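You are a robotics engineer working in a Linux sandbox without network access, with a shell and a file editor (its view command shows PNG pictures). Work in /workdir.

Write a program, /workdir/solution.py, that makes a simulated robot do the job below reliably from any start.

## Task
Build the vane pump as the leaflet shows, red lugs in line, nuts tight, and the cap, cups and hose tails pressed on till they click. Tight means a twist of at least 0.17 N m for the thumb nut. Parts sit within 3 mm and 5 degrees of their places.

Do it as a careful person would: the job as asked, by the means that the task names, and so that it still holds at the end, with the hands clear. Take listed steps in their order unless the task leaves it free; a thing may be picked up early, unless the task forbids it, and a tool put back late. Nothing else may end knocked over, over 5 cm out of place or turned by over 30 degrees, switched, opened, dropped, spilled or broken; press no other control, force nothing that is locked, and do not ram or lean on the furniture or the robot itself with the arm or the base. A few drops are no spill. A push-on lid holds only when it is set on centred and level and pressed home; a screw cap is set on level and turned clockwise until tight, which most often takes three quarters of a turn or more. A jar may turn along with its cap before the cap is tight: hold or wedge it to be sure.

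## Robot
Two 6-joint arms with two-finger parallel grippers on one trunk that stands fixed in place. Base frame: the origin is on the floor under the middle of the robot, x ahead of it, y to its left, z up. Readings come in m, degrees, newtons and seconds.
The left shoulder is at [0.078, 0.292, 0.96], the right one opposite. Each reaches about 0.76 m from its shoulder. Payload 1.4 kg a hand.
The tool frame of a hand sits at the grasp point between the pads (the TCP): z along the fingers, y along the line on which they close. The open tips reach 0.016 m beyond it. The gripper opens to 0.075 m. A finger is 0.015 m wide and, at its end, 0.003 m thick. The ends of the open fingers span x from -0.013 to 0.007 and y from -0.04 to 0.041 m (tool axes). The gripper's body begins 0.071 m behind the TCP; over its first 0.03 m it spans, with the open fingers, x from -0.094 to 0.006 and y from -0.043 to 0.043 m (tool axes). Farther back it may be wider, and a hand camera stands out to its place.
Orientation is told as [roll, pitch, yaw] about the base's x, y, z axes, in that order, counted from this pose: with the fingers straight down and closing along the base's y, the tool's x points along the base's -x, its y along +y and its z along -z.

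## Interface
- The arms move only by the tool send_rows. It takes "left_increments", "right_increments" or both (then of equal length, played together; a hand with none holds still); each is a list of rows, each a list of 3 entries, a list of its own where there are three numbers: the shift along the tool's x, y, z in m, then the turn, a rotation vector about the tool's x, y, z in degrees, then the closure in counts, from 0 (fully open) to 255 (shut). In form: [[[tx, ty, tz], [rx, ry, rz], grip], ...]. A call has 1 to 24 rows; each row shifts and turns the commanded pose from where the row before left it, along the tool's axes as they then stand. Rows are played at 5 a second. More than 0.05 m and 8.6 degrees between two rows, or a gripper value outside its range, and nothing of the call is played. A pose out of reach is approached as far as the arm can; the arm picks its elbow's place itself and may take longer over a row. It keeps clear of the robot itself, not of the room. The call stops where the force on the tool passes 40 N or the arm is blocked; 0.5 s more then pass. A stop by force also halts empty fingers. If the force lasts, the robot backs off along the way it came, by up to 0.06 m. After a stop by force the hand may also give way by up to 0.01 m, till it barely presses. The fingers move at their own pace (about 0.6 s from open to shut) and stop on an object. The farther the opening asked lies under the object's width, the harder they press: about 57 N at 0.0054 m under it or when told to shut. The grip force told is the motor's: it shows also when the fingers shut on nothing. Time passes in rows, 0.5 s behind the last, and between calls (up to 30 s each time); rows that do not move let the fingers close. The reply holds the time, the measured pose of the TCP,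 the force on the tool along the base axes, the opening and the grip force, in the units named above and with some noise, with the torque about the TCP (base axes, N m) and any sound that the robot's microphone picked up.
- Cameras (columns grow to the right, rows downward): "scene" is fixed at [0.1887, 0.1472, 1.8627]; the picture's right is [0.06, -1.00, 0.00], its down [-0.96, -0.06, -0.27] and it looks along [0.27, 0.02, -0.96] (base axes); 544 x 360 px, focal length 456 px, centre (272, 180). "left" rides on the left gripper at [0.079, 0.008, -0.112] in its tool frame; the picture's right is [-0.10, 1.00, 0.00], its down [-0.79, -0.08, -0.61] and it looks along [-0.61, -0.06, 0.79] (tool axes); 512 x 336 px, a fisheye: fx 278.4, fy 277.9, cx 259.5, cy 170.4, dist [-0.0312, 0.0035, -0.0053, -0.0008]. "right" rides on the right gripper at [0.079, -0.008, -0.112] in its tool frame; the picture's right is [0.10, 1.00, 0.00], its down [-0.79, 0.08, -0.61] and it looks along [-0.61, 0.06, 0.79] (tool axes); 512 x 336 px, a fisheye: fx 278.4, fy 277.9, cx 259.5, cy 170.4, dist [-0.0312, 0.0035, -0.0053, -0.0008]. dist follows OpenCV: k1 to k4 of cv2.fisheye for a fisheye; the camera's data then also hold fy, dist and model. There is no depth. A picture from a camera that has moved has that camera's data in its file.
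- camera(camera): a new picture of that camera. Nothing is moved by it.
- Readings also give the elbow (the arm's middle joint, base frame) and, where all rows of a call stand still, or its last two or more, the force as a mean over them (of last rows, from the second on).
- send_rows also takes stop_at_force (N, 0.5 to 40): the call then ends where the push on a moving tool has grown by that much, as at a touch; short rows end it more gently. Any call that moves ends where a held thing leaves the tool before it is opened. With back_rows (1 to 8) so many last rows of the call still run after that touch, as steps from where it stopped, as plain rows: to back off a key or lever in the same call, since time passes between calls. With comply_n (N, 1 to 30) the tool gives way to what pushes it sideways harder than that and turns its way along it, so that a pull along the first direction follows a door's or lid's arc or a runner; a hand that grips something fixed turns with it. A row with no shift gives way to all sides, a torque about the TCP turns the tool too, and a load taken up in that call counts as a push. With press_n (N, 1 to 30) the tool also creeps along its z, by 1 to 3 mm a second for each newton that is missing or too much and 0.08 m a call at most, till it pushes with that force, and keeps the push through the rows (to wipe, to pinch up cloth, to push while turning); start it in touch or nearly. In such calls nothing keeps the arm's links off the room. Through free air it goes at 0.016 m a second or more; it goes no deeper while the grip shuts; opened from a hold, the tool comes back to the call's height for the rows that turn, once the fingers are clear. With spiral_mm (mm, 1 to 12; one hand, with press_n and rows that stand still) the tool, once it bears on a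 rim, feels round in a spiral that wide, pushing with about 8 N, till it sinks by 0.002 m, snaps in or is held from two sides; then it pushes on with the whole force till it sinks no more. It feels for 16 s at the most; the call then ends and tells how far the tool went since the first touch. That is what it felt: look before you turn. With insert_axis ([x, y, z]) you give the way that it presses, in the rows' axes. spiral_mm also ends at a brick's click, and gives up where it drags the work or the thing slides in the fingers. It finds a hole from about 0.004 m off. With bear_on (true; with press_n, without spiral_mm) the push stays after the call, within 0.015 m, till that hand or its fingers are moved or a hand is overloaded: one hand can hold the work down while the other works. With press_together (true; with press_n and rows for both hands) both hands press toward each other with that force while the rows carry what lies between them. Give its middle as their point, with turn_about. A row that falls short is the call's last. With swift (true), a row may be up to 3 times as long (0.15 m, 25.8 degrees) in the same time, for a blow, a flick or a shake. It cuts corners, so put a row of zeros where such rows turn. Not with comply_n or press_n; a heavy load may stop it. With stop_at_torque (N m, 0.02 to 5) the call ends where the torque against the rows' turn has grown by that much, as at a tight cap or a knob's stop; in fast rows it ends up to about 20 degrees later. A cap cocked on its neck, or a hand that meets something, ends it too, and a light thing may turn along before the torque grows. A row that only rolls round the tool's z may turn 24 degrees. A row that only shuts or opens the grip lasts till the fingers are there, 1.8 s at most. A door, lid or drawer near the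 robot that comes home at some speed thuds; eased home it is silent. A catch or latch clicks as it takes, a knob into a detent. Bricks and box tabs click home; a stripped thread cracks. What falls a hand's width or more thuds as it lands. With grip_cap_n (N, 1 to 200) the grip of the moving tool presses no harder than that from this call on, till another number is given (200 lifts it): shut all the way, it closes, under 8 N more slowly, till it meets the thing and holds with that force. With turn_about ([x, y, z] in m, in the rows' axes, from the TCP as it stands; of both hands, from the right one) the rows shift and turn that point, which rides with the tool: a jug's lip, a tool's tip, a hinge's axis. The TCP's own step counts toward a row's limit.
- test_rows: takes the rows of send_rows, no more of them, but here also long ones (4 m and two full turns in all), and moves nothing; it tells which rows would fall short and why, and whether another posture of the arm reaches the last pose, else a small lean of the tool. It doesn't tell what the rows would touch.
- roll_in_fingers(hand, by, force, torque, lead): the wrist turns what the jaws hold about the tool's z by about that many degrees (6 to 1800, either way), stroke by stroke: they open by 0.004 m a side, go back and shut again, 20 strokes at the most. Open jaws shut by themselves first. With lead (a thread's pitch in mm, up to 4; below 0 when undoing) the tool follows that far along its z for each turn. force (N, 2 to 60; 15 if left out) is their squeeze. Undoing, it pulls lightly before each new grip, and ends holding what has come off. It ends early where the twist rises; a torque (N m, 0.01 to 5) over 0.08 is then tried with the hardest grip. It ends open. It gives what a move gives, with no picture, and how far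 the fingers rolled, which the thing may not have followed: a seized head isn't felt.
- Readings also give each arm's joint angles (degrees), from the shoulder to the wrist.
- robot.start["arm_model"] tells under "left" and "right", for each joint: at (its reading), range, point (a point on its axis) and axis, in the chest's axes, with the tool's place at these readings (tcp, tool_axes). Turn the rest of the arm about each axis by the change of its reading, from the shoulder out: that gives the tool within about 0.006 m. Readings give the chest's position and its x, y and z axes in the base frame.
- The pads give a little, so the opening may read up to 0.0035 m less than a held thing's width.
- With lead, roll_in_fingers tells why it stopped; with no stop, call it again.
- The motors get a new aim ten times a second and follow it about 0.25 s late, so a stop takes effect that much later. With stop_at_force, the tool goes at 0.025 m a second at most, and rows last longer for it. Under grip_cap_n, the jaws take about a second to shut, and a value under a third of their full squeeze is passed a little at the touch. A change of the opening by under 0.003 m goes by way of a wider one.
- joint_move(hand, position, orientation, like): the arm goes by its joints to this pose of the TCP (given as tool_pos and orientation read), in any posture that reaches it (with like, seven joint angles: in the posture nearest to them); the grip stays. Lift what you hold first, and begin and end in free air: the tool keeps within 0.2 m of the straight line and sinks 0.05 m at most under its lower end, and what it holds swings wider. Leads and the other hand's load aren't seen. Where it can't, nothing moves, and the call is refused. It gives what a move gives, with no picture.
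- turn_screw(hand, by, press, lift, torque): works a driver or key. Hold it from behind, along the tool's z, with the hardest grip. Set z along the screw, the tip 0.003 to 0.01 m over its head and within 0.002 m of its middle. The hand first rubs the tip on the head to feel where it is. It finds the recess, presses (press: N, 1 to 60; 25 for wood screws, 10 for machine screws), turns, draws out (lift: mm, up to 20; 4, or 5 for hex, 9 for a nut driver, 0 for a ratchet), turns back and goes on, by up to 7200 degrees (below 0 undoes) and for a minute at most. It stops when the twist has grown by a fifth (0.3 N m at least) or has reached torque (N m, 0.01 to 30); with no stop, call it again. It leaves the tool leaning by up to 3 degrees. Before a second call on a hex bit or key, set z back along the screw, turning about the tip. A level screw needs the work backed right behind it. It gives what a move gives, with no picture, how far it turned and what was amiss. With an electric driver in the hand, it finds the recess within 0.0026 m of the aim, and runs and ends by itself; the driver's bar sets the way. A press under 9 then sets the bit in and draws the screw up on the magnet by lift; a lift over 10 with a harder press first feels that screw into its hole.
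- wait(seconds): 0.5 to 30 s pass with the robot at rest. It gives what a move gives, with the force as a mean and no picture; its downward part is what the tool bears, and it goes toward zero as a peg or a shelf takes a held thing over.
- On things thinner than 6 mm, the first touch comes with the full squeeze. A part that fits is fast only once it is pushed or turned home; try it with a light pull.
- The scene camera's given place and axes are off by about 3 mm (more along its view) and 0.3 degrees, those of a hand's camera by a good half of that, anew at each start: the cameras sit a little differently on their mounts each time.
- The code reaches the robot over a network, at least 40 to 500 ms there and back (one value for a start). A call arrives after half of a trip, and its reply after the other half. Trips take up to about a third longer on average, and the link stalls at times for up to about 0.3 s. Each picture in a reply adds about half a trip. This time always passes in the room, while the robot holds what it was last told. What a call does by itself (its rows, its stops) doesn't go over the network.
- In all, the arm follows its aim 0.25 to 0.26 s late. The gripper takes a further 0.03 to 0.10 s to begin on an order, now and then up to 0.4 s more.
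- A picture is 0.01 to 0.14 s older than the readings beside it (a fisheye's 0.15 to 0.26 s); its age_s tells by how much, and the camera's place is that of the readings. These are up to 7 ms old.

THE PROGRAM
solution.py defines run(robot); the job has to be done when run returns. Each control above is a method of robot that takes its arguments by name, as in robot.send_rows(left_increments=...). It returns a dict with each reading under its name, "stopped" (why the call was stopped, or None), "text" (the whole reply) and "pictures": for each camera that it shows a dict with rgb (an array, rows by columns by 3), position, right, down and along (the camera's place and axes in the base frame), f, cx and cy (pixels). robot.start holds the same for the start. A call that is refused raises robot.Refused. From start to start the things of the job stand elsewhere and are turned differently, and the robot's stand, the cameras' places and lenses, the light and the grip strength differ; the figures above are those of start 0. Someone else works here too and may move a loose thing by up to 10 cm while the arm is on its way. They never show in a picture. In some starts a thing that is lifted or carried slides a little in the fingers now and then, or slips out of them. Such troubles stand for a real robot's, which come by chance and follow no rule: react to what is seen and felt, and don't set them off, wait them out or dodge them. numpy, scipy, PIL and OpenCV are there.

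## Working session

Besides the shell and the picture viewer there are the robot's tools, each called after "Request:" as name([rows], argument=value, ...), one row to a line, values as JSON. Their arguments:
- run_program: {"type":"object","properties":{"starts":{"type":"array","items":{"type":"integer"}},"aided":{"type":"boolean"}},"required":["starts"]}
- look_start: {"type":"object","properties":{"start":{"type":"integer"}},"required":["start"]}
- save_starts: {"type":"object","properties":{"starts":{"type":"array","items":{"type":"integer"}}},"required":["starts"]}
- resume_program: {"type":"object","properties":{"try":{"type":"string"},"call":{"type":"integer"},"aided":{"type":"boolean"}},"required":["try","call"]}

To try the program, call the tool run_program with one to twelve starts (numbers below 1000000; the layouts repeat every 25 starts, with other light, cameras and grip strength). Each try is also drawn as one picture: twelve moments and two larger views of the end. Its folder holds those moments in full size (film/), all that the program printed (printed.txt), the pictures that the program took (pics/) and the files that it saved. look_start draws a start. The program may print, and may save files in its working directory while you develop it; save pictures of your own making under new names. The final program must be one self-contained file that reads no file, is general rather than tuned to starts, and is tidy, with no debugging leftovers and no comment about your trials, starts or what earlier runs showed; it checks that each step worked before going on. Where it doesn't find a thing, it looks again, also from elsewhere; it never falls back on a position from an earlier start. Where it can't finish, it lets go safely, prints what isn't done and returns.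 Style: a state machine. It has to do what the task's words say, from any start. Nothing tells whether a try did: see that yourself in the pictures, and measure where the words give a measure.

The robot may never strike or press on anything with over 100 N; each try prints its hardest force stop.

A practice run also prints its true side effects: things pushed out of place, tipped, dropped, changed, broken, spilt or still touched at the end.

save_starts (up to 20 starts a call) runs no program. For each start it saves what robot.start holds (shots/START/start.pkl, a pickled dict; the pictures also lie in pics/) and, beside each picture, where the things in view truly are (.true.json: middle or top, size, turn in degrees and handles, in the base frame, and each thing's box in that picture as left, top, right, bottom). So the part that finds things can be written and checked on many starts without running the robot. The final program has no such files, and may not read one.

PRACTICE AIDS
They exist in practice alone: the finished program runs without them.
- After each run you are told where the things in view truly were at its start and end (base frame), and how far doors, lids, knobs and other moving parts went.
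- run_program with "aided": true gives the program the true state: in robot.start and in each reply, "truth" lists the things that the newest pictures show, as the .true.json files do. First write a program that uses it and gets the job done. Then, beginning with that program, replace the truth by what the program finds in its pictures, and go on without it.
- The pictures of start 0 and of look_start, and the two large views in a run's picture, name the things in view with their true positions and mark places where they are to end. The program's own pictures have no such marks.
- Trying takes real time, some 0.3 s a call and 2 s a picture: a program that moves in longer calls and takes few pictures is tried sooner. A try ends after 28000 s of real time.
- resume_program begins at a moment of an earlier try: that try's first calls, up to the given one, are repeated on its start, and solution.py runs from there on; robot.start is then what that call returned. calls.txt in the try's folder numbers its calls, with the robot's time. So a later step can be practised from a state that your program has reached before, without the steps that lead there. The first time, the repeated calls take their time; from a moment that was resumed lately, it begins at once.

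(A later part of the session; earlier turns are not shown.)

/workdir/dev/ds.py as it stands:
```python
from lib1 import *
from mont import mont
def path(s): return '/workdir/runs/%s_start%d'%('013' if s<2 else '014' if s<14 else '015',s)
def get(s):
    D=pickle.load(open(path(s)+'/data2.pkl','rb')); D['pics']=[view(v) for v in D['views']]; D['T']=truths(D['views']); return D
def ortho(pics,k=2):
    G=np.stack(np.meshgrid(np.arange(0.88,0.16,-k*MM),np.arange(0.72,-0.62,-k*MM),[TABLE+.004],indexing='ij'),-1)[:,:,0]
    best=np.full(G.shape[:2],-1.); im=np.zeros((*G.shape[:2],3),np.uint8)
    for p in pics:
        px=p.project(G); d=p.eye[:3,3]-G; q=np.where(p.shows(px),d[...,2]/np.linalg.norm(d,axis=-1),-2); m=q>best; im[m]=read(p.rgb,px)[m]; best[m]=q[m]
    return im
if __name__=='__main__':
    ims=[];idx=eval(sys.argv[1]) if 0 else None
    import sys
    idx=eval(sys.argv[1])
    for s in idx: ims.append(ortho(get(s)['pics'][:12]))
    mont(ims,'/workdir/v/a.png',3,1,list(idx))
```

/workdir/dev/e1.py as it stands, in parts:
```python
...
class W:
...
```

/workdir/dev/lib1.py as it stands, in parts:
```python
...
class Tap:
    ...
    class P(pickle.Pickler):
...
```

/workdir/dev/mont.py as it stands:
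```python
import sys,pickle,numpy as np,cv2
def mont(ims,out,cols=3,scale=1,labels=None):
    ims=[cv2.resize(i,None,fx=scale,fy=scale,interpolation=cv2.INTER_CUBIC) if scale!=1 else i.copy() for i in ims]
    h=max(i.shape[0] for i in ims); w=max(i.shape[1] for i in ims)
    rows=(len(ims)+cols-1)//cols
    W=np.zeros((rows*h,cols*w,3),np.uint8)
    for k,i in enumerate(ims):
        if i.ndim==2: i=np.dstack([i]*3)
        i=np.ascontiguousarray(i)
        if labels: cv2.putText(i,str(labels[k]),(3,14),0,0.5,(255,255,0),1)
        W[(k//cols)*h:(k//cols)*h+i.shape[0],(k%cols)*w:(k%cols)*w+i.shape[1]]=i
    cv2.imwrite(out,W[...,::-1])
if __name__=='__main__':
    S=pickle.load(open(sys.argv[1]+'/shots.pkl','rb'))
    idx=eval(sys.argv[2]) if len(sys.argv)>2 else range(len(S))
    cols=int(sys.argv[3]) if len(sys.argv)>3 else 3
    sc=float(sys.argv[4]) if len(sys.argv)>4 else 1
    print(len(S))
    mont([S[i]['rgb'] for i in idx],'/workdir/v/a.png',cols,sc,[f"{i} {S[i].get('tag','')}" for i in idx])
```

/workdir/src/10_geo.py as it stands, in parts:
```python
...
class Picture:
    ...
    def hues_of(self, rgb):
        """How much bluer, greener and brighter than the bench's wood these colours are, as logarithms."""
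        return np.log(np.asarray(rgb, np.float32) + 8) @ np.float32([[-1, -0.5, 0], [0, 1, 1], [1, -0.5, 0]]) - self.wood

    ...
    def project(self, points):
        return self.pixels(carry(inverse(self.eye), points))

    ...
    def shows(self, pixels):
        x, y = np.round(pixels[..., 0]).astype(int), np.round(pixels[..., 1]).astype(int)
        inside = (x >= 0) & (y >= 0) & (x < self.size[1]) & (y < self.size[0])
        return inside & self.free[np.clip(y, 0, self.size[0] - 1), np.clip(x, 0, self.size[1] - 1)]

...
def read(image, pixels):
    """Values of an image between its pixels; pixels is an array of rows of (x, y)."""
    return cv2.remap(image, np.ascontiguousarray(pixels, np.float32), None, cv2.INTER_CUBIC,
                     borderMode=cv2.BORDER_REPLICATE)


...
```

View /workdir/start0/pics/000_scene.png

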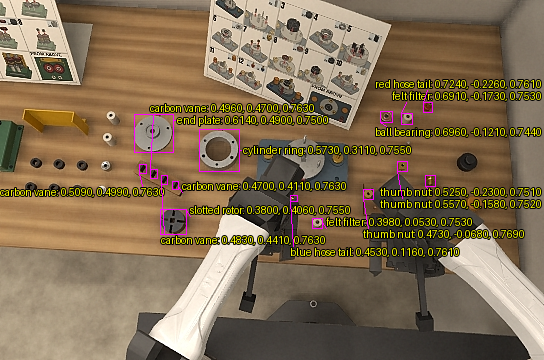

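```bash
cd /workdir/dev; cat > o1.py <<'E'
from ds import *
import sys
idx=eval(sys.argv[1]); ims=[]
for s in idx:
    D=get(s); ims.append(ortho(D['pics'][:12]))
mont(ims,'/workdir/v/a.png',3,1,list(idx))
E
python o1.py '[0,1,4,12,16,23]'; ls /workdir/v | head -50; cat /workdir/runs/040*/log.txt | head -90
```

```text
a.png
b.png
col.pkl
m0.png
m1.png
m2.png
## blue hose tail 0.8 left [26. 69. 47. 35. 87. -3.] lift 0.0 call 43 t 60.8
   look hover 0.62 132 [ 0.    0.03 -2.53 -2.09] sd [0.97 0.65 1.04]
   at [ 0.76 -0.65  3.78]
   at [-0.21 -0.62  1.21]
   look at 0.61 136 [-0.    0.66 -0.41  0.08] sd [0.69 0.46 0.49]
   closed 18.6 29.5 [1.09 0.48 1.58]
   held lifted 0.59 90 [ 0.16  0.34 -0.1  -0.06 -0.25 -0.42]
   held over 0.60 90 [-0.01 -0.14  0.    0.08 -0.03 -0.04]
   pump 0.86 661 [-0.14 -0.04 -0.05  0.83  0.79  1.02]
   q [ 24.  22. 124.   4.  87.  -5.]
   way 0.6 low -180
saved h18 at 54
   try 0 [-1.6  -0.71 -1.07  7.46] [ 3.06  1.31 -0.8   7.79] [ 3.56  0.07 -1.93 -0.86  0.31 -0.05] 
   try 1 [-1.84 -0.22 -1.7   7.26] [ 0.92  1.21 -1.05  8.08] [ 1.81 -0.33 -2.01 -0.66  0.11 -0.03] 
   try 2 [-2.41  2.4  -3.41  7.82] [-1.94  0.49 -3.93  8.52] [-1.84  1.86 -9.41 -0.14  0.05 -0.24] 
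   sink [ -2.3    0.39 -13.68  -0.36   0.2    0.  ] [-3.3  1.4  8.7]
   sink [ -2.56   0.13 -13.73  -0.06   0.4    0.03] [-3.8  0.8  8.1]
    press 6 [ -2.26   0.43 -13.76  -0.27   0.1    0.01] [-2.5  0.1  9.6] 
    press 10 [ -1.61   0.27 -14.37  -0.36  -0.1   -0.01] [-0.2 -0.9 12.6] 
    press 14 [ -0.83   0.13 -14.95  -0.35  -0.05  -0.09] [ 0.3 -1.9 13.8] 
    press 18 [  1.02  -0.21 -15.69  -0.76   0.01  -0.05] [ 0.3 -1.  14.6] 
    press 22 [  4.36  -0.57 -17.54  -0.75  -0.09  -0.05] [ 2.8 -0.6 17.9] 
    press 26 [  4.71  -0.62 -18.05  -0.14  -0.05  -0.07] [ 2.9 -1.5 18.5] 
    press 30 [ -3.55   0.95 -13.87   1.8   -0.13   0.39] [-0.4 -0.1  6.2] stops so far: 1 / stopped in row 2 (left hand): the arm was blocked; the commanded pose is now the measured one
    light [ -2.38   1.91 -13.74  -0.66   0.01  -0.03] over seat 2.2
   TRUTH [-0.28  0.11  1.1 ] foot 6 tilt 0 yaw 133.0
## red hose tail 0.1 right [12. 41. 99. 23. 89. -1.] lift 0.0 call 78 t 76.8
   look hover 0.59 127 [-0.    2.57  2.18 -1.45] sd [0.97 0.36 1.2 ]
   at [-0.9   1.54 -0.17]
   look at 0.55 134 [ 0.    1.24 -0.88  0.08] sd [0.81 0.28 0.73]
   closed 18.7 29.6 [-0.11  1.73 -0.01]
   held lifted 0.61 83 [-0.38  1.23  0.11 -0.26  0.64 -1.11]
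   held over 0.52 83 [ 0.08 -0.31 -0.04  0.04  0.12 -0.23]
   pump 0.87 606 [ 0.08  0.16  0.17 -0.04  1.35  0.78]
   q [35. 37. 97. 28. 86. -9.]
   way 0.2 low -180
saved h19 at 89
   try 0 [-1.1  -1.27 -0.37  7.51] [ 0.31  0.01 -0.28  8.76] [ 4.6   0.03 -0.79 -1.18 -0.    0.14] 
   try 1 [-1.62 -0.12 -3.75  7.81] [-1.22 -0.35 -5.76  8.84] [ -1.09   0.86 -10.31   0.12  -0.06   0.12] 
   sink [ -0.8   -0.42 -11.51  -0.2    0.11  -0.02] [-4.  -3.7  8.5]
    press 6 [ -0.88  -0.13 -11.05   0.32   0.04   0.09] [2.1 1.7 5.5] stops so far: 1
    press 10 [ -0.23   0.07 -11.27  -0.07   0.04   0.15] [ 0.4  1.1 10.8] stops so far: 1
    press 14 [  0.27   0.65 -11.88  -0.15   0.     0.26] [-2.1 -1.5 12.8] stops so far: 1
    press 18 [  1.1    2.37 -12.33  -0.05  -0.1    0.25] [-1.7 -1.5 19.5] stops so far: 1
    press 22 [  1.76   2.35 -12.69  -0.25  -0.1    0.28] [-0.9  0.  22.4] stops so far: 1
    press 26 [  4.73   3.42 -14.14  -0.55  -0.07   0.24] [-0.9 -0.6 24.1] stops so far: 1
    press 30 [  7.74   3.43 -18.82  -0.33   0.     0.31] [-2.  -0.3 26.4] stops so far: 1
    light [ -1.68   1.1  -10.58   1.74   0.11  -0.51] over seat 5.7
## felt filter 0.7 left [66. 55. 71. 45. 90.  6.] lift 0.0 call 109 t 137.3
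   look hover 0.85 109 [-0.    0.8   1.79 -1.76] sd [0.38 0.68 1.08]
   at [-4.33  5.16  0.09]
   at [-3.5   2.74 -4.7 ]
   at [-2.47  0.54 -1.15]
   at [-2.67  0.34 -1.06]
   look at 0.12 118 [ 0.    0.29 -0.02  0.11] sd [0.44 0.75 0.98]
   closed 0.0 22.7 [-4.08 -1.97  0.42]
   held lifted 0.27 68 [-0.42 -1.12  0.02 -0.42  0.35  0.05]
Traceback (most recent call last):
  File "/workdir/dev/lib1.py", line 68, in run
    try: f(robot)
         ~^^^^^^^
  File "solution.py", line 7, in run
    seat=SEATS[k]; w.fetch(seat); keep(w,'h%d'%k); z0=w.z0=w.enter(w.w,seat,drag=.6); assert z0 is not None
                   ~~~~~~~^^^^^^
  File "/workdir/dev/e2.py", line 55, in fetch
    s.busy=a; H=s.pick(t,a,like,G,wd); S=inverse(C.pump)@goal; assert a.width>wd-4
                                                                      ^^^^^^^^^^^^
AssertionError
real 80.62810778617859
```

View /workdir/v/a.png

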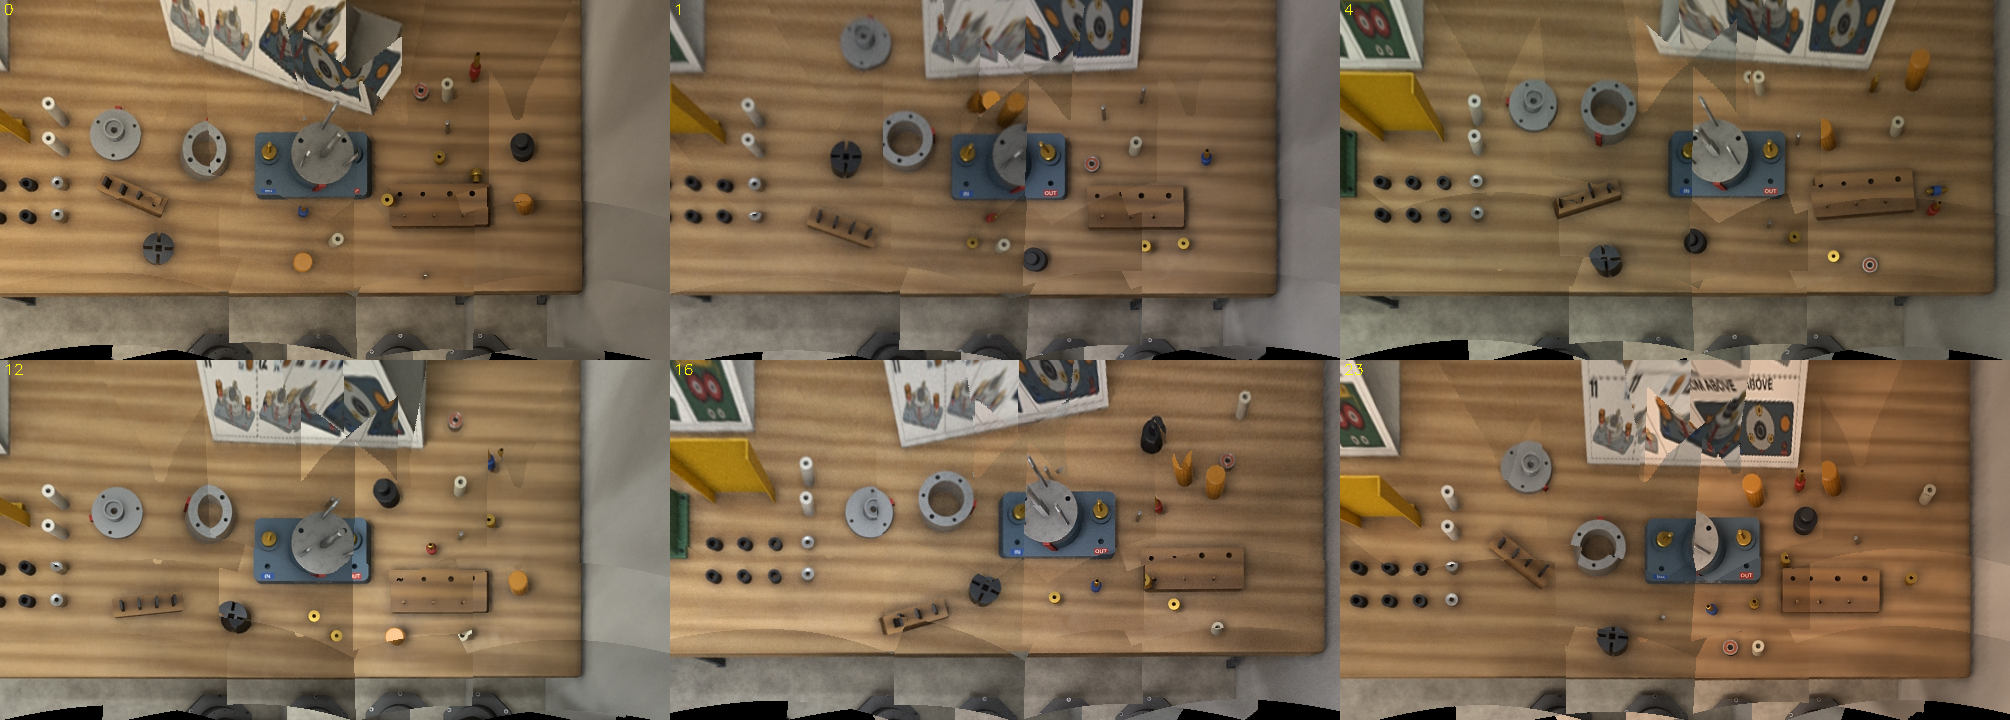

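```bash
cd /workdir/runs; for d in 014_*; do echo $d $(stat -c '%y' $d/trace.txt | cut -c12-19) $(stat -c '%w' $d/trace.txt | cut -c12-19) $(tail -1 $d/log.txt 2>/dev/null); done; ls 040*; cat 040*/calls.txt | head -20; nproc
```

```text
014_start10 74.69306087493896 43
014_start11 65.57826232910156 43
014_start12 70.70360207557678 43
014_start13 64.8757107257843 43
014_start2 52.95675325393677 43
014_start3 64.70783019065857 43
014_start4 59.161900758743286 43
014_start5 53.11074638366699 43
014_start6 60.75042915344238 43
014_start7 69.30759525299072 43
014_start8 80.15663456916809 44
014_start9 73.27921032905579 43
calls.txt
film
film.png
h18.pkl
h19.pkl
lags.pkl
log.txt
pics
printed.txt
s000.jpg
s001.jpg
s002.jpg
s003.jpg
s004.jpg
s005.jpg
s006.jpg
s007.jpg
s008.jpg
s009.jpg
s010.jpg
s011.jpg
s012.jpg
solution.py
trace.txt
1 2.9 s send_rows
2 5.9 s send_rows
3 8.8 s send_rows
4 8.9 s camera
5 11.3 s send_rows
6 11.5 s camera
7 13.6 s send_rows
8 13.9 s camera
9 16.5 s send_rows
10 16.7 s camera
11 18.8 s send_rows
12 19.0 s camera
13 21.3 s send_rows
14 21.5 s camera
15 23.1 s send_rows
16 26.2 s send_rows
17 26.4 s camera
18 28.8 s send_rows
19 28.9 s camera
20 31.1 s send_rows
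2stat: cannot statx '014_start10/trace.txt': No such file or directory
stat: cannot statx '014_start10/trace.txt': No such file or directory
stat: cannot statx '014_start11/trace.txt': No such file or directory
stat: cannot statx '014_start11/trace.txt': No such file or directory
stat: cannot statx '014_start12/trace.txt': No such file or directory
stat: cannot statx '014_start12/trace.txt': No such file or directory
stat: cannot statx '014_start13/trace.txt': No such file or directory
stat: cannot statx '014_start13/trace.txt': No such file or directory
stat: cannot statx '014_start2/trace.txt': No such file or directory
stat: cannot statx '014_start2/trace.txt': No such file or directory
stat: cannot statx '014_start3/trace.txt': No such file or directory
stat: cannot statx '014_start3/trace.txt': No such file or directory
stat: cannot statx '014_start4/trace.txt': No such file or directory
stat: cannot statx '014_start4/trace.txt': No such file or directory
stat: cannot statx '014_start5/trace.txt': No such file or directory
stat: cannot statx '014_start5/trace.txt': No such file or directory
stat: cannot statx '014_start6/trace.txt': No such file or directory
stat: cannot statx '014_start6/trace.txt': No such file or directory
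stat: cannot statx '014_start7/trace.txt': No such file or directory
stat: cannot statx '014_start7/trace.txt': No such file or directory
stat: cannot statx '014_start8/trace.txt': No such file or directory
stat: cannot statx '014_start8/trace.txt': No such file or directory
stat: cannot statx '014_start9/trace.txt': No such file or directory
stat: cannot statx '014_start9/trace.txt': No such file or directory
```

```bash
cd /workdir/dev; cat > l1.py <<'E'
from ds import *
for s in range(25):
    D=get(s); P=D['pump']
    print(s,'pump',(P[:2,3]*1000).round(), ' '.join('%s(%d,%d%s%s)'%(t['name'].split()[-1][:3] if 'tail' not in t['name'] else t['name'][:3],t['centre'][0]*1000,t['centre'][1]*1000,'' if abs(t['foot_top_z'][0]-.74)<.002 or 'vane' in t['name'] else ',z%d'%((t['foot_top_z'][0]-.74)*1000),',t%d'%t['tilt'] if t['tilt'] else '') for t in D['T'] if 'vane' not in t['name'] or t is [u for u in D['T'] if 'vane' in u['name']][0]))
E
python l1.py
```

```text
0 pump [550.  94.] rot(380,406) rin(573,311) pla(614,490) van(509,499) pin(328,-127) pin(619,-174) bea(696,-121) fil(398,53) fil(691,-173) nut(525,-230,z-2,t90) nut(557,-158) nut(473,-68,z17) blu(453,116) red(724,-226)
1 pump [547.  42.] rot(558,374) rin(593,244) pla(800,329) van(440,425) pin(650,-144) pin(684,-219) bea(555,-120) fil(391,62) fil(586,-205) nut(387,-236) nut(395,120) nut(392,-308) blu(559,-352) red(447,84) cap(363,-9) cup(678,111) cup(649,50)
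2 pump [501.  93.] rot(634,195) rin(516,326) pla(564,467) van(388,489) pin(382,-7) pin(406,-305) bea(611,-64) fil(587,-180) fil(732,-244) nut(357,163) nut(480,-253,z17) nut(314,58) blu(629,2) red(321,112) cap(643,111)
3 pump [452. -54.] rot(571,-71) rin(461,159) pla(485,337) van(319,227) pin(431,-425) pin(362,-64) bea(292,25) fil(325,-76) fil(567,-254) nut(341,-156) nut(378,-393,z17) nut(450,-216) blu(529,-354)
4 pump [551. -53.] rot(355,185) rin(639,183) pla(668,337) van(466,271) pin(595,-195) pin(429,-139) bea(350,-342) fil(620,-394) fil(703,-120) nut(365,-273) nut(402,-186) nut(705,-347) blu(498,-475,z-2,t90) red(455,-461)
5 pump [451. -54.] rot(299,64) rin(491,142) pla(595,335) van(343,320) bea(271,-83) fil(703,-307) fil(463,-256) nut(443,-453) nut(587,-166) nut(375,-379,z17) blu(597,-250) red(536,-450) cap(534,-239) pin(538,-15) pin(567,-38)
6 pump [548.  44.] rot(573,425) rin(598,294) pla(339,367) van(454,419) pin(384,-15) pin(429,-66) bea(715,-250) fil(437,79) fil(346,-330) nut(358,-162) nut(367,-256) nut(465,-360) blu(654,-64) red(538,-376) cap(597,-222) cup(668,131) cup(614,-318)
7 pump [500.  -2.] rot(413,169) rin(573,182) pla(517,352) van(389,350) pin(516,-278) bea(613,-144) fil(355,-118) fil(657,-374) nut(381,-33) nut(354,66) nut(442,-211,z17) blu(706,-331) red(401,-424) pin(650,-142) cap(327,-259) cup(454,-450)
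8 pump [451.  -6.] rot(290,149) rin(506,204) pla(534,390) van(314,379) pin(615,5) pin(669,-300) bea(280,-211) fil(338,23) fil(595,-118) nut(545,89) nut(429,-227) nut(548,-313) blu(599,-252) red(279,-109)
9 pump [449.  45.] rot(282,240) rin(609,381) pla(251,387) van(496,424) pin(277,-307) pin(482,-250) bea(291,30) fil(249,-74) fil(562,-128) nut(349,64) nut(612,-138) nut(593,-229) blu(599,-337) red(600,-282) cap(261,-184) cup(491,-135) cup(601,-47)
10 pump [450.  92.] rot(262,308) rin(534,325) pla(539,486) van(394,514) pin(225,14) bea(409,332) fil(570,15) fil(564,-62) nut(483,-54) nut(342,84) nut(277,-193) blu(571,-142) red(425,-309) pin(599,-27)
11 pump [451.  94.] rot(256,422) rin(452,308) pla(489,494) van(357,441) pin(312,85) pin(223,-71) bea(590,-249) fil(272,-63) fil(600,65) nut(323,13) nut(483,-111) nut(610,-154) blu(328,141) red(446,-251) cap(605,-75) cup(574,139) cup(464,-178)
12 pump [500.  95.] rot(365,248) rin(566,304) pla(572,489) van(384,472) pin(591,65) pin(525,-200) bea(756,-190) fil(330,-215) fil(620,-198) nut(367,95) nut(551,-267) nut(330,53) blu(662,-267) red(499,-144)
13 pump [451.  94.] rot(302,59) rin(475,305) pla(532,451) van(271,423) pin(341,-284) pin(518,-151) bea(238,-48) fil(576,11) fil(549,-74) nut(325,134) nut(614,-249) nut(331,-62,z17) blu(231,-122) red(288,-238) cap(578,158)
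14 pump [499.  -3.] rot(619,81) rin(530,211) pla(604,345) van(358,252) pin(523,-356,z4) pin(413,-148) bea(344,78) fil(613,-119) fil(607,-12) nut(343,-65) nut(545,-254,z17) nut(345,-386) blu(391,34) red(364,-220)
15 pump [450. -56.] rot(666,287) rin(296,11) pla(499,163) van(342,216) pin(567,-262) pin(258,-88) bea(249,-339) fil(529,-350) fil(518,-464) nut(581,-142) nut(601,-383) nut(445,-213) blu(241,-276) red(575,-194)
16 pump [550. -53.] rot(418,94) rin(588,167) pla(577,320) van(353,279) pin(562,-215) bea(677,-396) fil(343,-374) fil(778,-425) nut(387,-292) nut(401,-53) nut(425,-243,z17) blu(423,-131) red(580,-260) pin(644,-41) cap(720,-244)
17 pump [499.  -3.] rot(410,178) rin(538,201) pla(660,392) van(416,404) pin(404,33) pin(344,74) bea(586,-207) fil(636,-181) fil(322,-146) nut(325,-54) nut(632,-396) nut(373,-385) blu(519,-193) red(324,-287) cap(581,-296) cup(657,-90) cup(635,60)
18 pump [450. -53.] rot(273,117) rin(482,154) pla(547,295) van(437,362) pin(247,-127) pin(256,-198) bea(629,-364) fil(621,-50) fil(604,-98) nut(254,-384) nut(394,-405,z17) nut(596,-458) blu(472,-486)
19 pump [500.  93.] rot(611,123) rin(342,118) pla(568,370) van(442,431) pin(611,-224) pin(501,-112) bea(514,-242) fil(588,-63) fil(612,-181) nut(646,-274) nut(325,-61) nut(405,-244,z17) blu(325,0) red(506,-342)
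20 pump [498.  -2.] rot(431,186) rin(543,207) pla(577,399) van(300,327) pin(538,-241) pin(278,-314) bea(320,-28) fil(651,-152) fil(351,25) nut(530,-197) nut(432,-227,z17) nut(293,-148) blu(657,-71) red(600,-193)
21 pump [451.  44.] rot(302,-22) rin(504,246) pla(471,421) van(306,421) bea(250,-294) fil(251,-128) fil(309,-380) nut(262,-209) nut(596,-365) nut(611,-287) blu(594,37) red(481,-206) cap(298,94) pin(620,-138) pin(615,-71)
22 pump [549.  93.] rot(417,218) rin(576,307) pla(667,485) van(472,486) pin(641,-168) bea(349,23) fil(696,86) fil(705,-278) nut(678,19) nut(460,-293) nut(395,-51) blu(358,71) red(427,21) pin(688,-163) cap(358,-126)
23 pump [500.  -4.] rot(319,173) rin(504,204) pla(662,345) van(507,400) pin(365,78) pin(517,-315) bea(306,-64) fil(606,-452) fil(302,-118) nut(475,-168) nut(393,-108,t180) nut(437,-417) blu(379,-28) red(624,-197)
24 pump [450.  94.] rot(344,262) rin(449,346) pla(462,485) van(274,351) pin(302,138) pin(477,-101) bea(265,-27) fil(240,-162) fil(685,-139) nut(640,-144) nut(320,2) nut(595,-308) blu(574,70)
```

```bash
cd /workdir/runs; for d in 014_start{2,3,4,5,6,7,8,9,10,11,12,13}; do echo $d $(stat -c '%w' $d/log.txt | cut -c12-19) $(stat -c '%y' $d/log.txt | cut -c12-19) $(stat -c '%y' $d/film.png | cut -c12-19); done; cat 040*/printed.txt | tail -20; sed -n 1,60p 040*/trace.txt | cut -c1-200 | tail -32
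```

```text
014_start2 06:58:27 06:59:20 00:00:00
014_start3 06:57:54 06:58:59 00:00:00
014_start4 06:57:58 06:58:58 00:00:00
014_start5 06:58:25 06:59:18 00:00:00
014_start6 06:57:52 06:58:52 00:00:00
014_start7 06:57:28 06:58:37 00:00:00
014_start8 06:58:34 06:59:54 00:00:00
014_start9 06:57:28 06:58:42 00:00:00
014_start10 06:58:32 06:59:47 00:00:00
014_start11 06:57:26 06:58:32 00:00:00
014_start12 06:57:28 06:58:38 00:00:00
014_start13 06:57:56 06:59:00 00:00:00
Traceback (most recent call last):
  File "/workdir/dev/lib1.py", line 68, in run
    try: f(robot)
         ~^^^^^^^
  File "solution.py", line 7, in run
    seat=SEATS[k]; w.fetch(seat); keep(w,'h%d'%k); z0=w.z0=w.enter(w.w,seat,drag=.6); assert z0 is not None
                   ~~~~~~~^^^^^^
  File "/workdir/dev/e2.py", line 55, in fetch
    s.busy=a; H=s.pick(t,a,like,G,wd); S=inverse(C.pump)@goal; assert a.width>wd-4
                                                                      ^^^^^^^^^^^^
AssertionError
left_orientation: [-0.7, -29.7, -29.7]
left_wrist_force: [-0.2, -0.5, 1.2]
left_mean force: [0.14, 0.24, 1.13]
left_wrist_torque: [-0.03, 0.03, 0.0]
left_gripper_width: 0.0341
left_grasp_force: 0.1
left_joint angles: [25.8, 69.6, 0.0, 45.9, 35.0, 87.4, -3.4]
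left_elbow: [0.3011, 0.184, 1.0518]
right_tool_pos: [0.2707, -0.3682, 1.0003]
right_orientation: [0.0, -6.8, -11.7]
right_wrist_force: [1.8, -0.1, 0.9]
right_mean force: [0.85, -0.26, 0.86]
right_wrist_torque: [-0.01, 0.0, -0.01]
right_gripper_width: 0.0
right_grasp_force: 35.2
right_joint angles: [-17.3, -7.6, 0.0, 106.2, 74.6, 89.3, -5.5]
right_elbow: [0.0459, -0.2961, 1.2219]
left joints allow a turn about the tool's z of: [110.0, -120.0]
chest position: [-0.0, 0.0, 0.9598]
chest axes: [[1.0, 0.0, 0.0], [0.0, 1.0, 0.0], [0.0, 0.0, 1.0]]
47 send_rows {'left_increments': 3}
time: 85.2
left_tool_pos: [0.5925, 0.0366, 0.7679]
left_orientation: [-0.7, -29.6, -29.7]
left_wrist_force: [0.0, 0.1, 1.4]
left_mean force: [0.27, 0.18, 1.15]
left_wrist_torque: [-0.01, 0.06, -0.03]
left_gripper_width: 0.0341
left_grasp_force: 0.0
left_joint angles: [25.9, 69.6, 0.0, 46.3, 34.6, 87.4, -3.3]
left_elbow: [0.301, 0.1829, 1.0522]
right_tool_pos: [0.2706, -0.3682, 1.0003]
```

```bash
cd /workdir
cat dev/col1.py dev/mont.py; cd dev; cat > d0.py <<'E'
from ds import *
G=np.stack(np.meshgrid(np.arange(0.16,0.90,2.5*MM),np.arange(-0.64,0.72,2.5*MM),[TABLE+.017],indexing='ij'),-1)[:,:,0].astype(np.float32)
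ims=[]
for s in (0,13,20,23):
    D=get(s); acc=0; W=0; t=time.time(); hs=0
    for p in D['pics']:
        px=p.project(G); d=p.eye[:3,3]-G; w=p.shows(px)*(d[...,2]/np.linalg.norm(d,axis=-1))**4
        o=read(p.tones,px); gx,gy=(cv2.Sobel(o,-1,*k)/8/(o[...,:1]+30) for k in((1,0),(0,1)))
        xx,xy,yy=(gx*gx).sum(2),(gx*gy).sum(2),(gy*gy).sum(2); w=cv2.erode(w,np.ones((3,3)))
        acc=acc+np.stack([xx-yy,2*xy],-1)/(xx+yy+.05**2)[...,None]*w[...,None]; W=W+w; hs=hs+p.hues_of(read(p.rgb,px))*w[...,None]
    acc=acc/(W[...,None]+1e-3); print(time.time()-t); hs=hs/(W[...,None]+1e-3)
    ims.append(np.clip(np.dstack([128+acc*160,np.linalg.norm(acc,axis=-1)*255]),0,255).astype(np.uint8)[::-1,::-1].copy())
    ims.append(np.clip(128+hs*[300,900,150],0,255).astype(np.uint8)[::-1,::-1].copy())
mont(ims,'/workdir/v/a.png',4,1)
E
python d0.py
```

```text
from ds import *
from e1 import KINDS,things_of
import collections
D=get(0); print([ (t['name'],t.get('size'),t['tilt']) for t in D['T'] if t['name'] not in KINDS or t['tilt']]); print(D['T'][0])
out=collections.defaultdict(list); cnt=collections.Counter()
for s in range(25):
    D=get(s); th=things_of(D['T']); c=collections.Counter(t['name'] for t in D['T'] if t['name'] in KINDS)
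    print(s,sum(c.values()),[(t['name'],t['foot_top_z'][0],t['tilt']) for t in D['T'] if t['name'] in KINDS and t['name']!='carbon vane' and (t['tilt'] or t['foot_top_z'][0]>0.7415)],[t['name'] for t in D['T'] if 'board' in t['name'] or 'holder' in t['name']])
    for t in th:
        for p in D['pics']:
            if math.dist(p.eye[:3,3],t.pose[:3,3])>0.42 or share_shown(p,t.kind.shape,t.pose)<0.99: continue
            f=Fit(p,t.kind.shape,t.pose,spread([.3,.3,2],[2.5,2.5,1.5]),reach=4)
            m=np.zeros(p.size,np.uint8)
            for piece in t.kind.shape.pieces(): cv2.fillConvexPoly(m,cv2.convexHull(np.round(p.project(carry(f.pose,piece))*8).astype(np.int32)),1,shift=3)
            inner=cv2.erode(m,np.ones((3,3)))>0; band=(cv2.dilate(m,np.ones((15,15)))>cv2.dilate(m,np.ones((5,5))))&p.free
            H=p.hues_of(cv2.GaussianBlur(p.rgb,(0,0),0.7))
            for name,sel in ((t.kind.name,inner),('around',band)):
                v=H[sel]
                if len(v): out[name].append(np.c_[v[np.random.randint(len(v),size=60 if name!='around' else 10)],np.full(60 if name!='around' else 10,s)])
pickle.dump({k:np.concatenate(v) for k,v in out.items()},open('../v/col.pkl','wb'))
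ims=[]
for k,v in out.items():
    v=np.concatenate(v); row=[]
    for j,rg in ((1,(-.8,.5)),(2,(-2,1.2))):
        h=np.histogram2d(-v[:,j],v[:,0],(100,200),((-rg[1],-rg[0]),(-1.2,1.6)))[0]; g=255-np.uint8(np.clip(np.log1p(h)/np.log1p(h.max())*255,0,255)); g=np.dstack([g]*3)
        for x in np.arange(-1,1.6,.5): g[::3,int((x+1.2)/2.8*200)]=(255,0,0) if x else (0,0,255)
        for y in np.arange(-1.5,1.1,.5):
            if rg[0]<y<rg[1]: g[int((rg[1]-y)/(rg[1]-rg[0])*100),::3]=(255,0,0) if y else (0,0,255)
        row.append(g)
    im=cv2.resize(np.vstack(row),None,fx=1.4,fy=1.4,interpolation=cv2.INTER_NEAREST); cv2.putText(im,k,(3,12),0,.45,(0,120,0)); ims.append(im)
mont(ims,'/workdir/v/a.png',5)
import sys,pickle,numpy as np,cv2
def mont(ims,out,cols=3,scale=1,labels=None):
    ims=[cv2.resize(i,None,fx=scale,fy=scale,interpolation=cv2.INTER_CUBIC) if scale!=1 else i.copy() for i in ims]
    h=max(i.shape[0] for i in ims); w=max(i.shape[1] for i in ims)
    rows=(len(ims)+cols-1)//cols
    W=np.zeros((rows*h,cols*w,3),np.uint8)
    for k,i in enumerate(ims):
        if i.ndim==2: i=np.dstack([i]*3)
        i=np.ascontiguousarray(i)
        if labels: cv2.putText(i,str(labels[k]),(3,14),0,0.5,(255,255,0),1)
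        W[(k//cols)*h:(k//cols)*h+i.shape[0],(k%cols)*w:(k%cols)*w+i.shape[1]]=i
    cv2.imwrite(out,W[...,::-1])
if __name__=='__main__':
    S=pickle.load(open(sys.argv[1]+'/shots.pkl','rb'))
    idx=eval(sys.argv[2]) if len(sys.argv)>2 else range(len(S))
    cols=int(sys.argv[3]) if len(sys.argv)>3 else 3
    sc=float(sys.argv[4]) if len(sys.argv)>4 else 1
    print(len(S))
    mont([S[i]['rgb'] for i in idx],'/workdir/v/a.png',cols,sc,[f"{i} {S[i].get('tag','')}" for i in idx])
1.067699670791626
0.8965163230895996
0.8299429416656494
0.797482967376709
```

View /workdir/v/a.png

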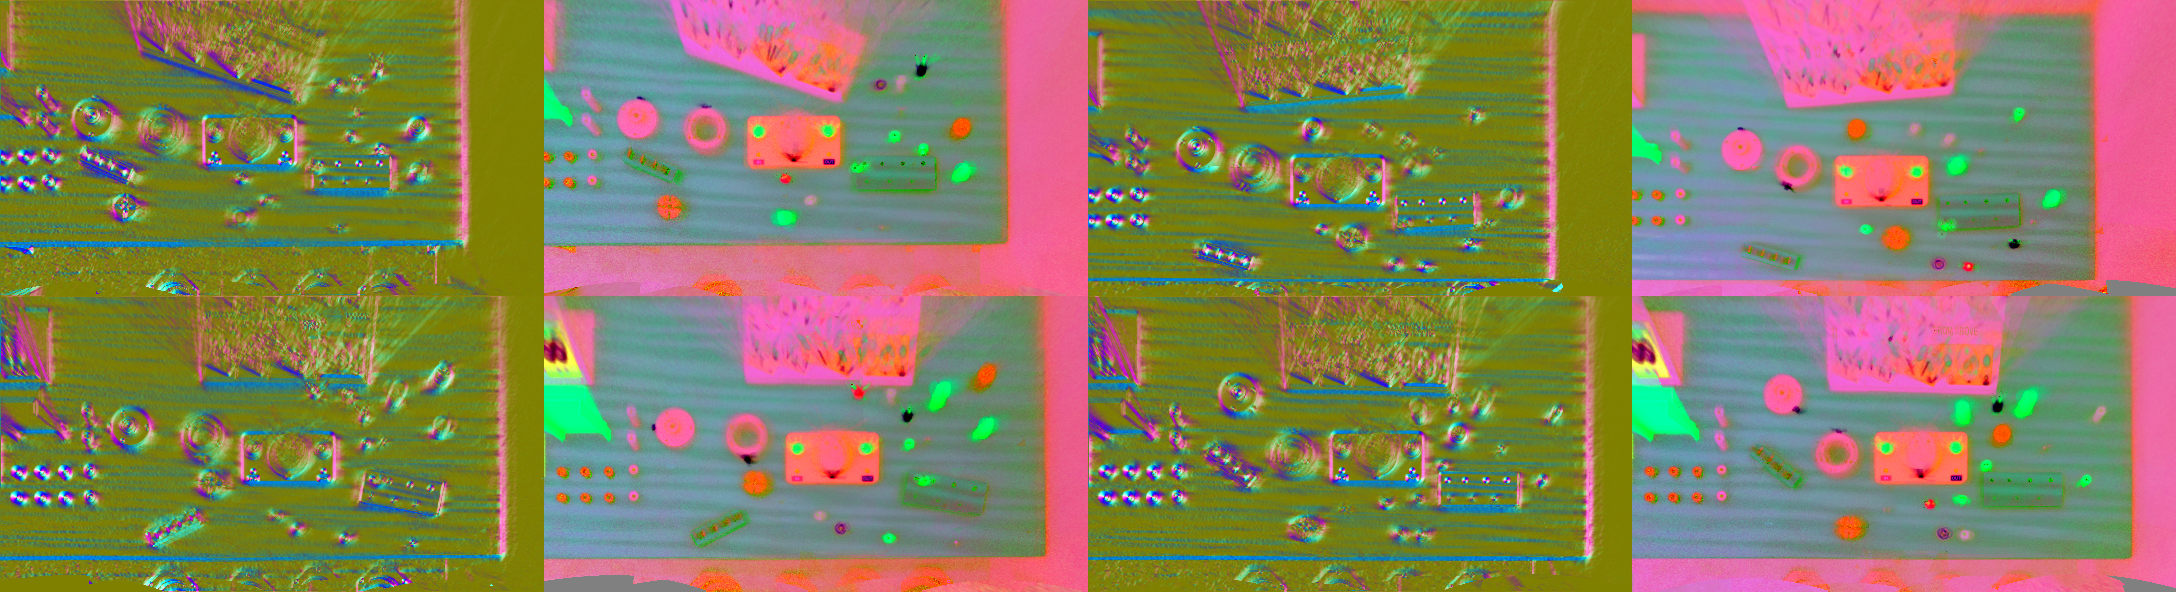

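```bash
cd /workdir/dev; cat > d1.py <<'E'
from ds import *
ims=[]
for s in (0,1,4,7,8,9,14,15,16,22,23,20):
    D=get(s)
    for t in [t for t in D['T'] if 'dowel' in t['name']]:
        c=np.array(t['centre']); P=sorted([p for p in D['pics'] if p.shows(p.project(c))],key=lambda p:math.dist(p.eye[:3,3],c))
        for p in (P+P+P)[:3]:
            u=p.project(c); ims.append(cv2.resize(cv2.getRectSubPix(p.rgb,(40,40),tuple(map(float,u))),None,fx=3.5,fy=3.5,interpolation=cv2.INTER_CUBIC))
mont(ims,'/workdir/v/a.png',12,1)
E
python d1.py
```

```text
(no output)
```

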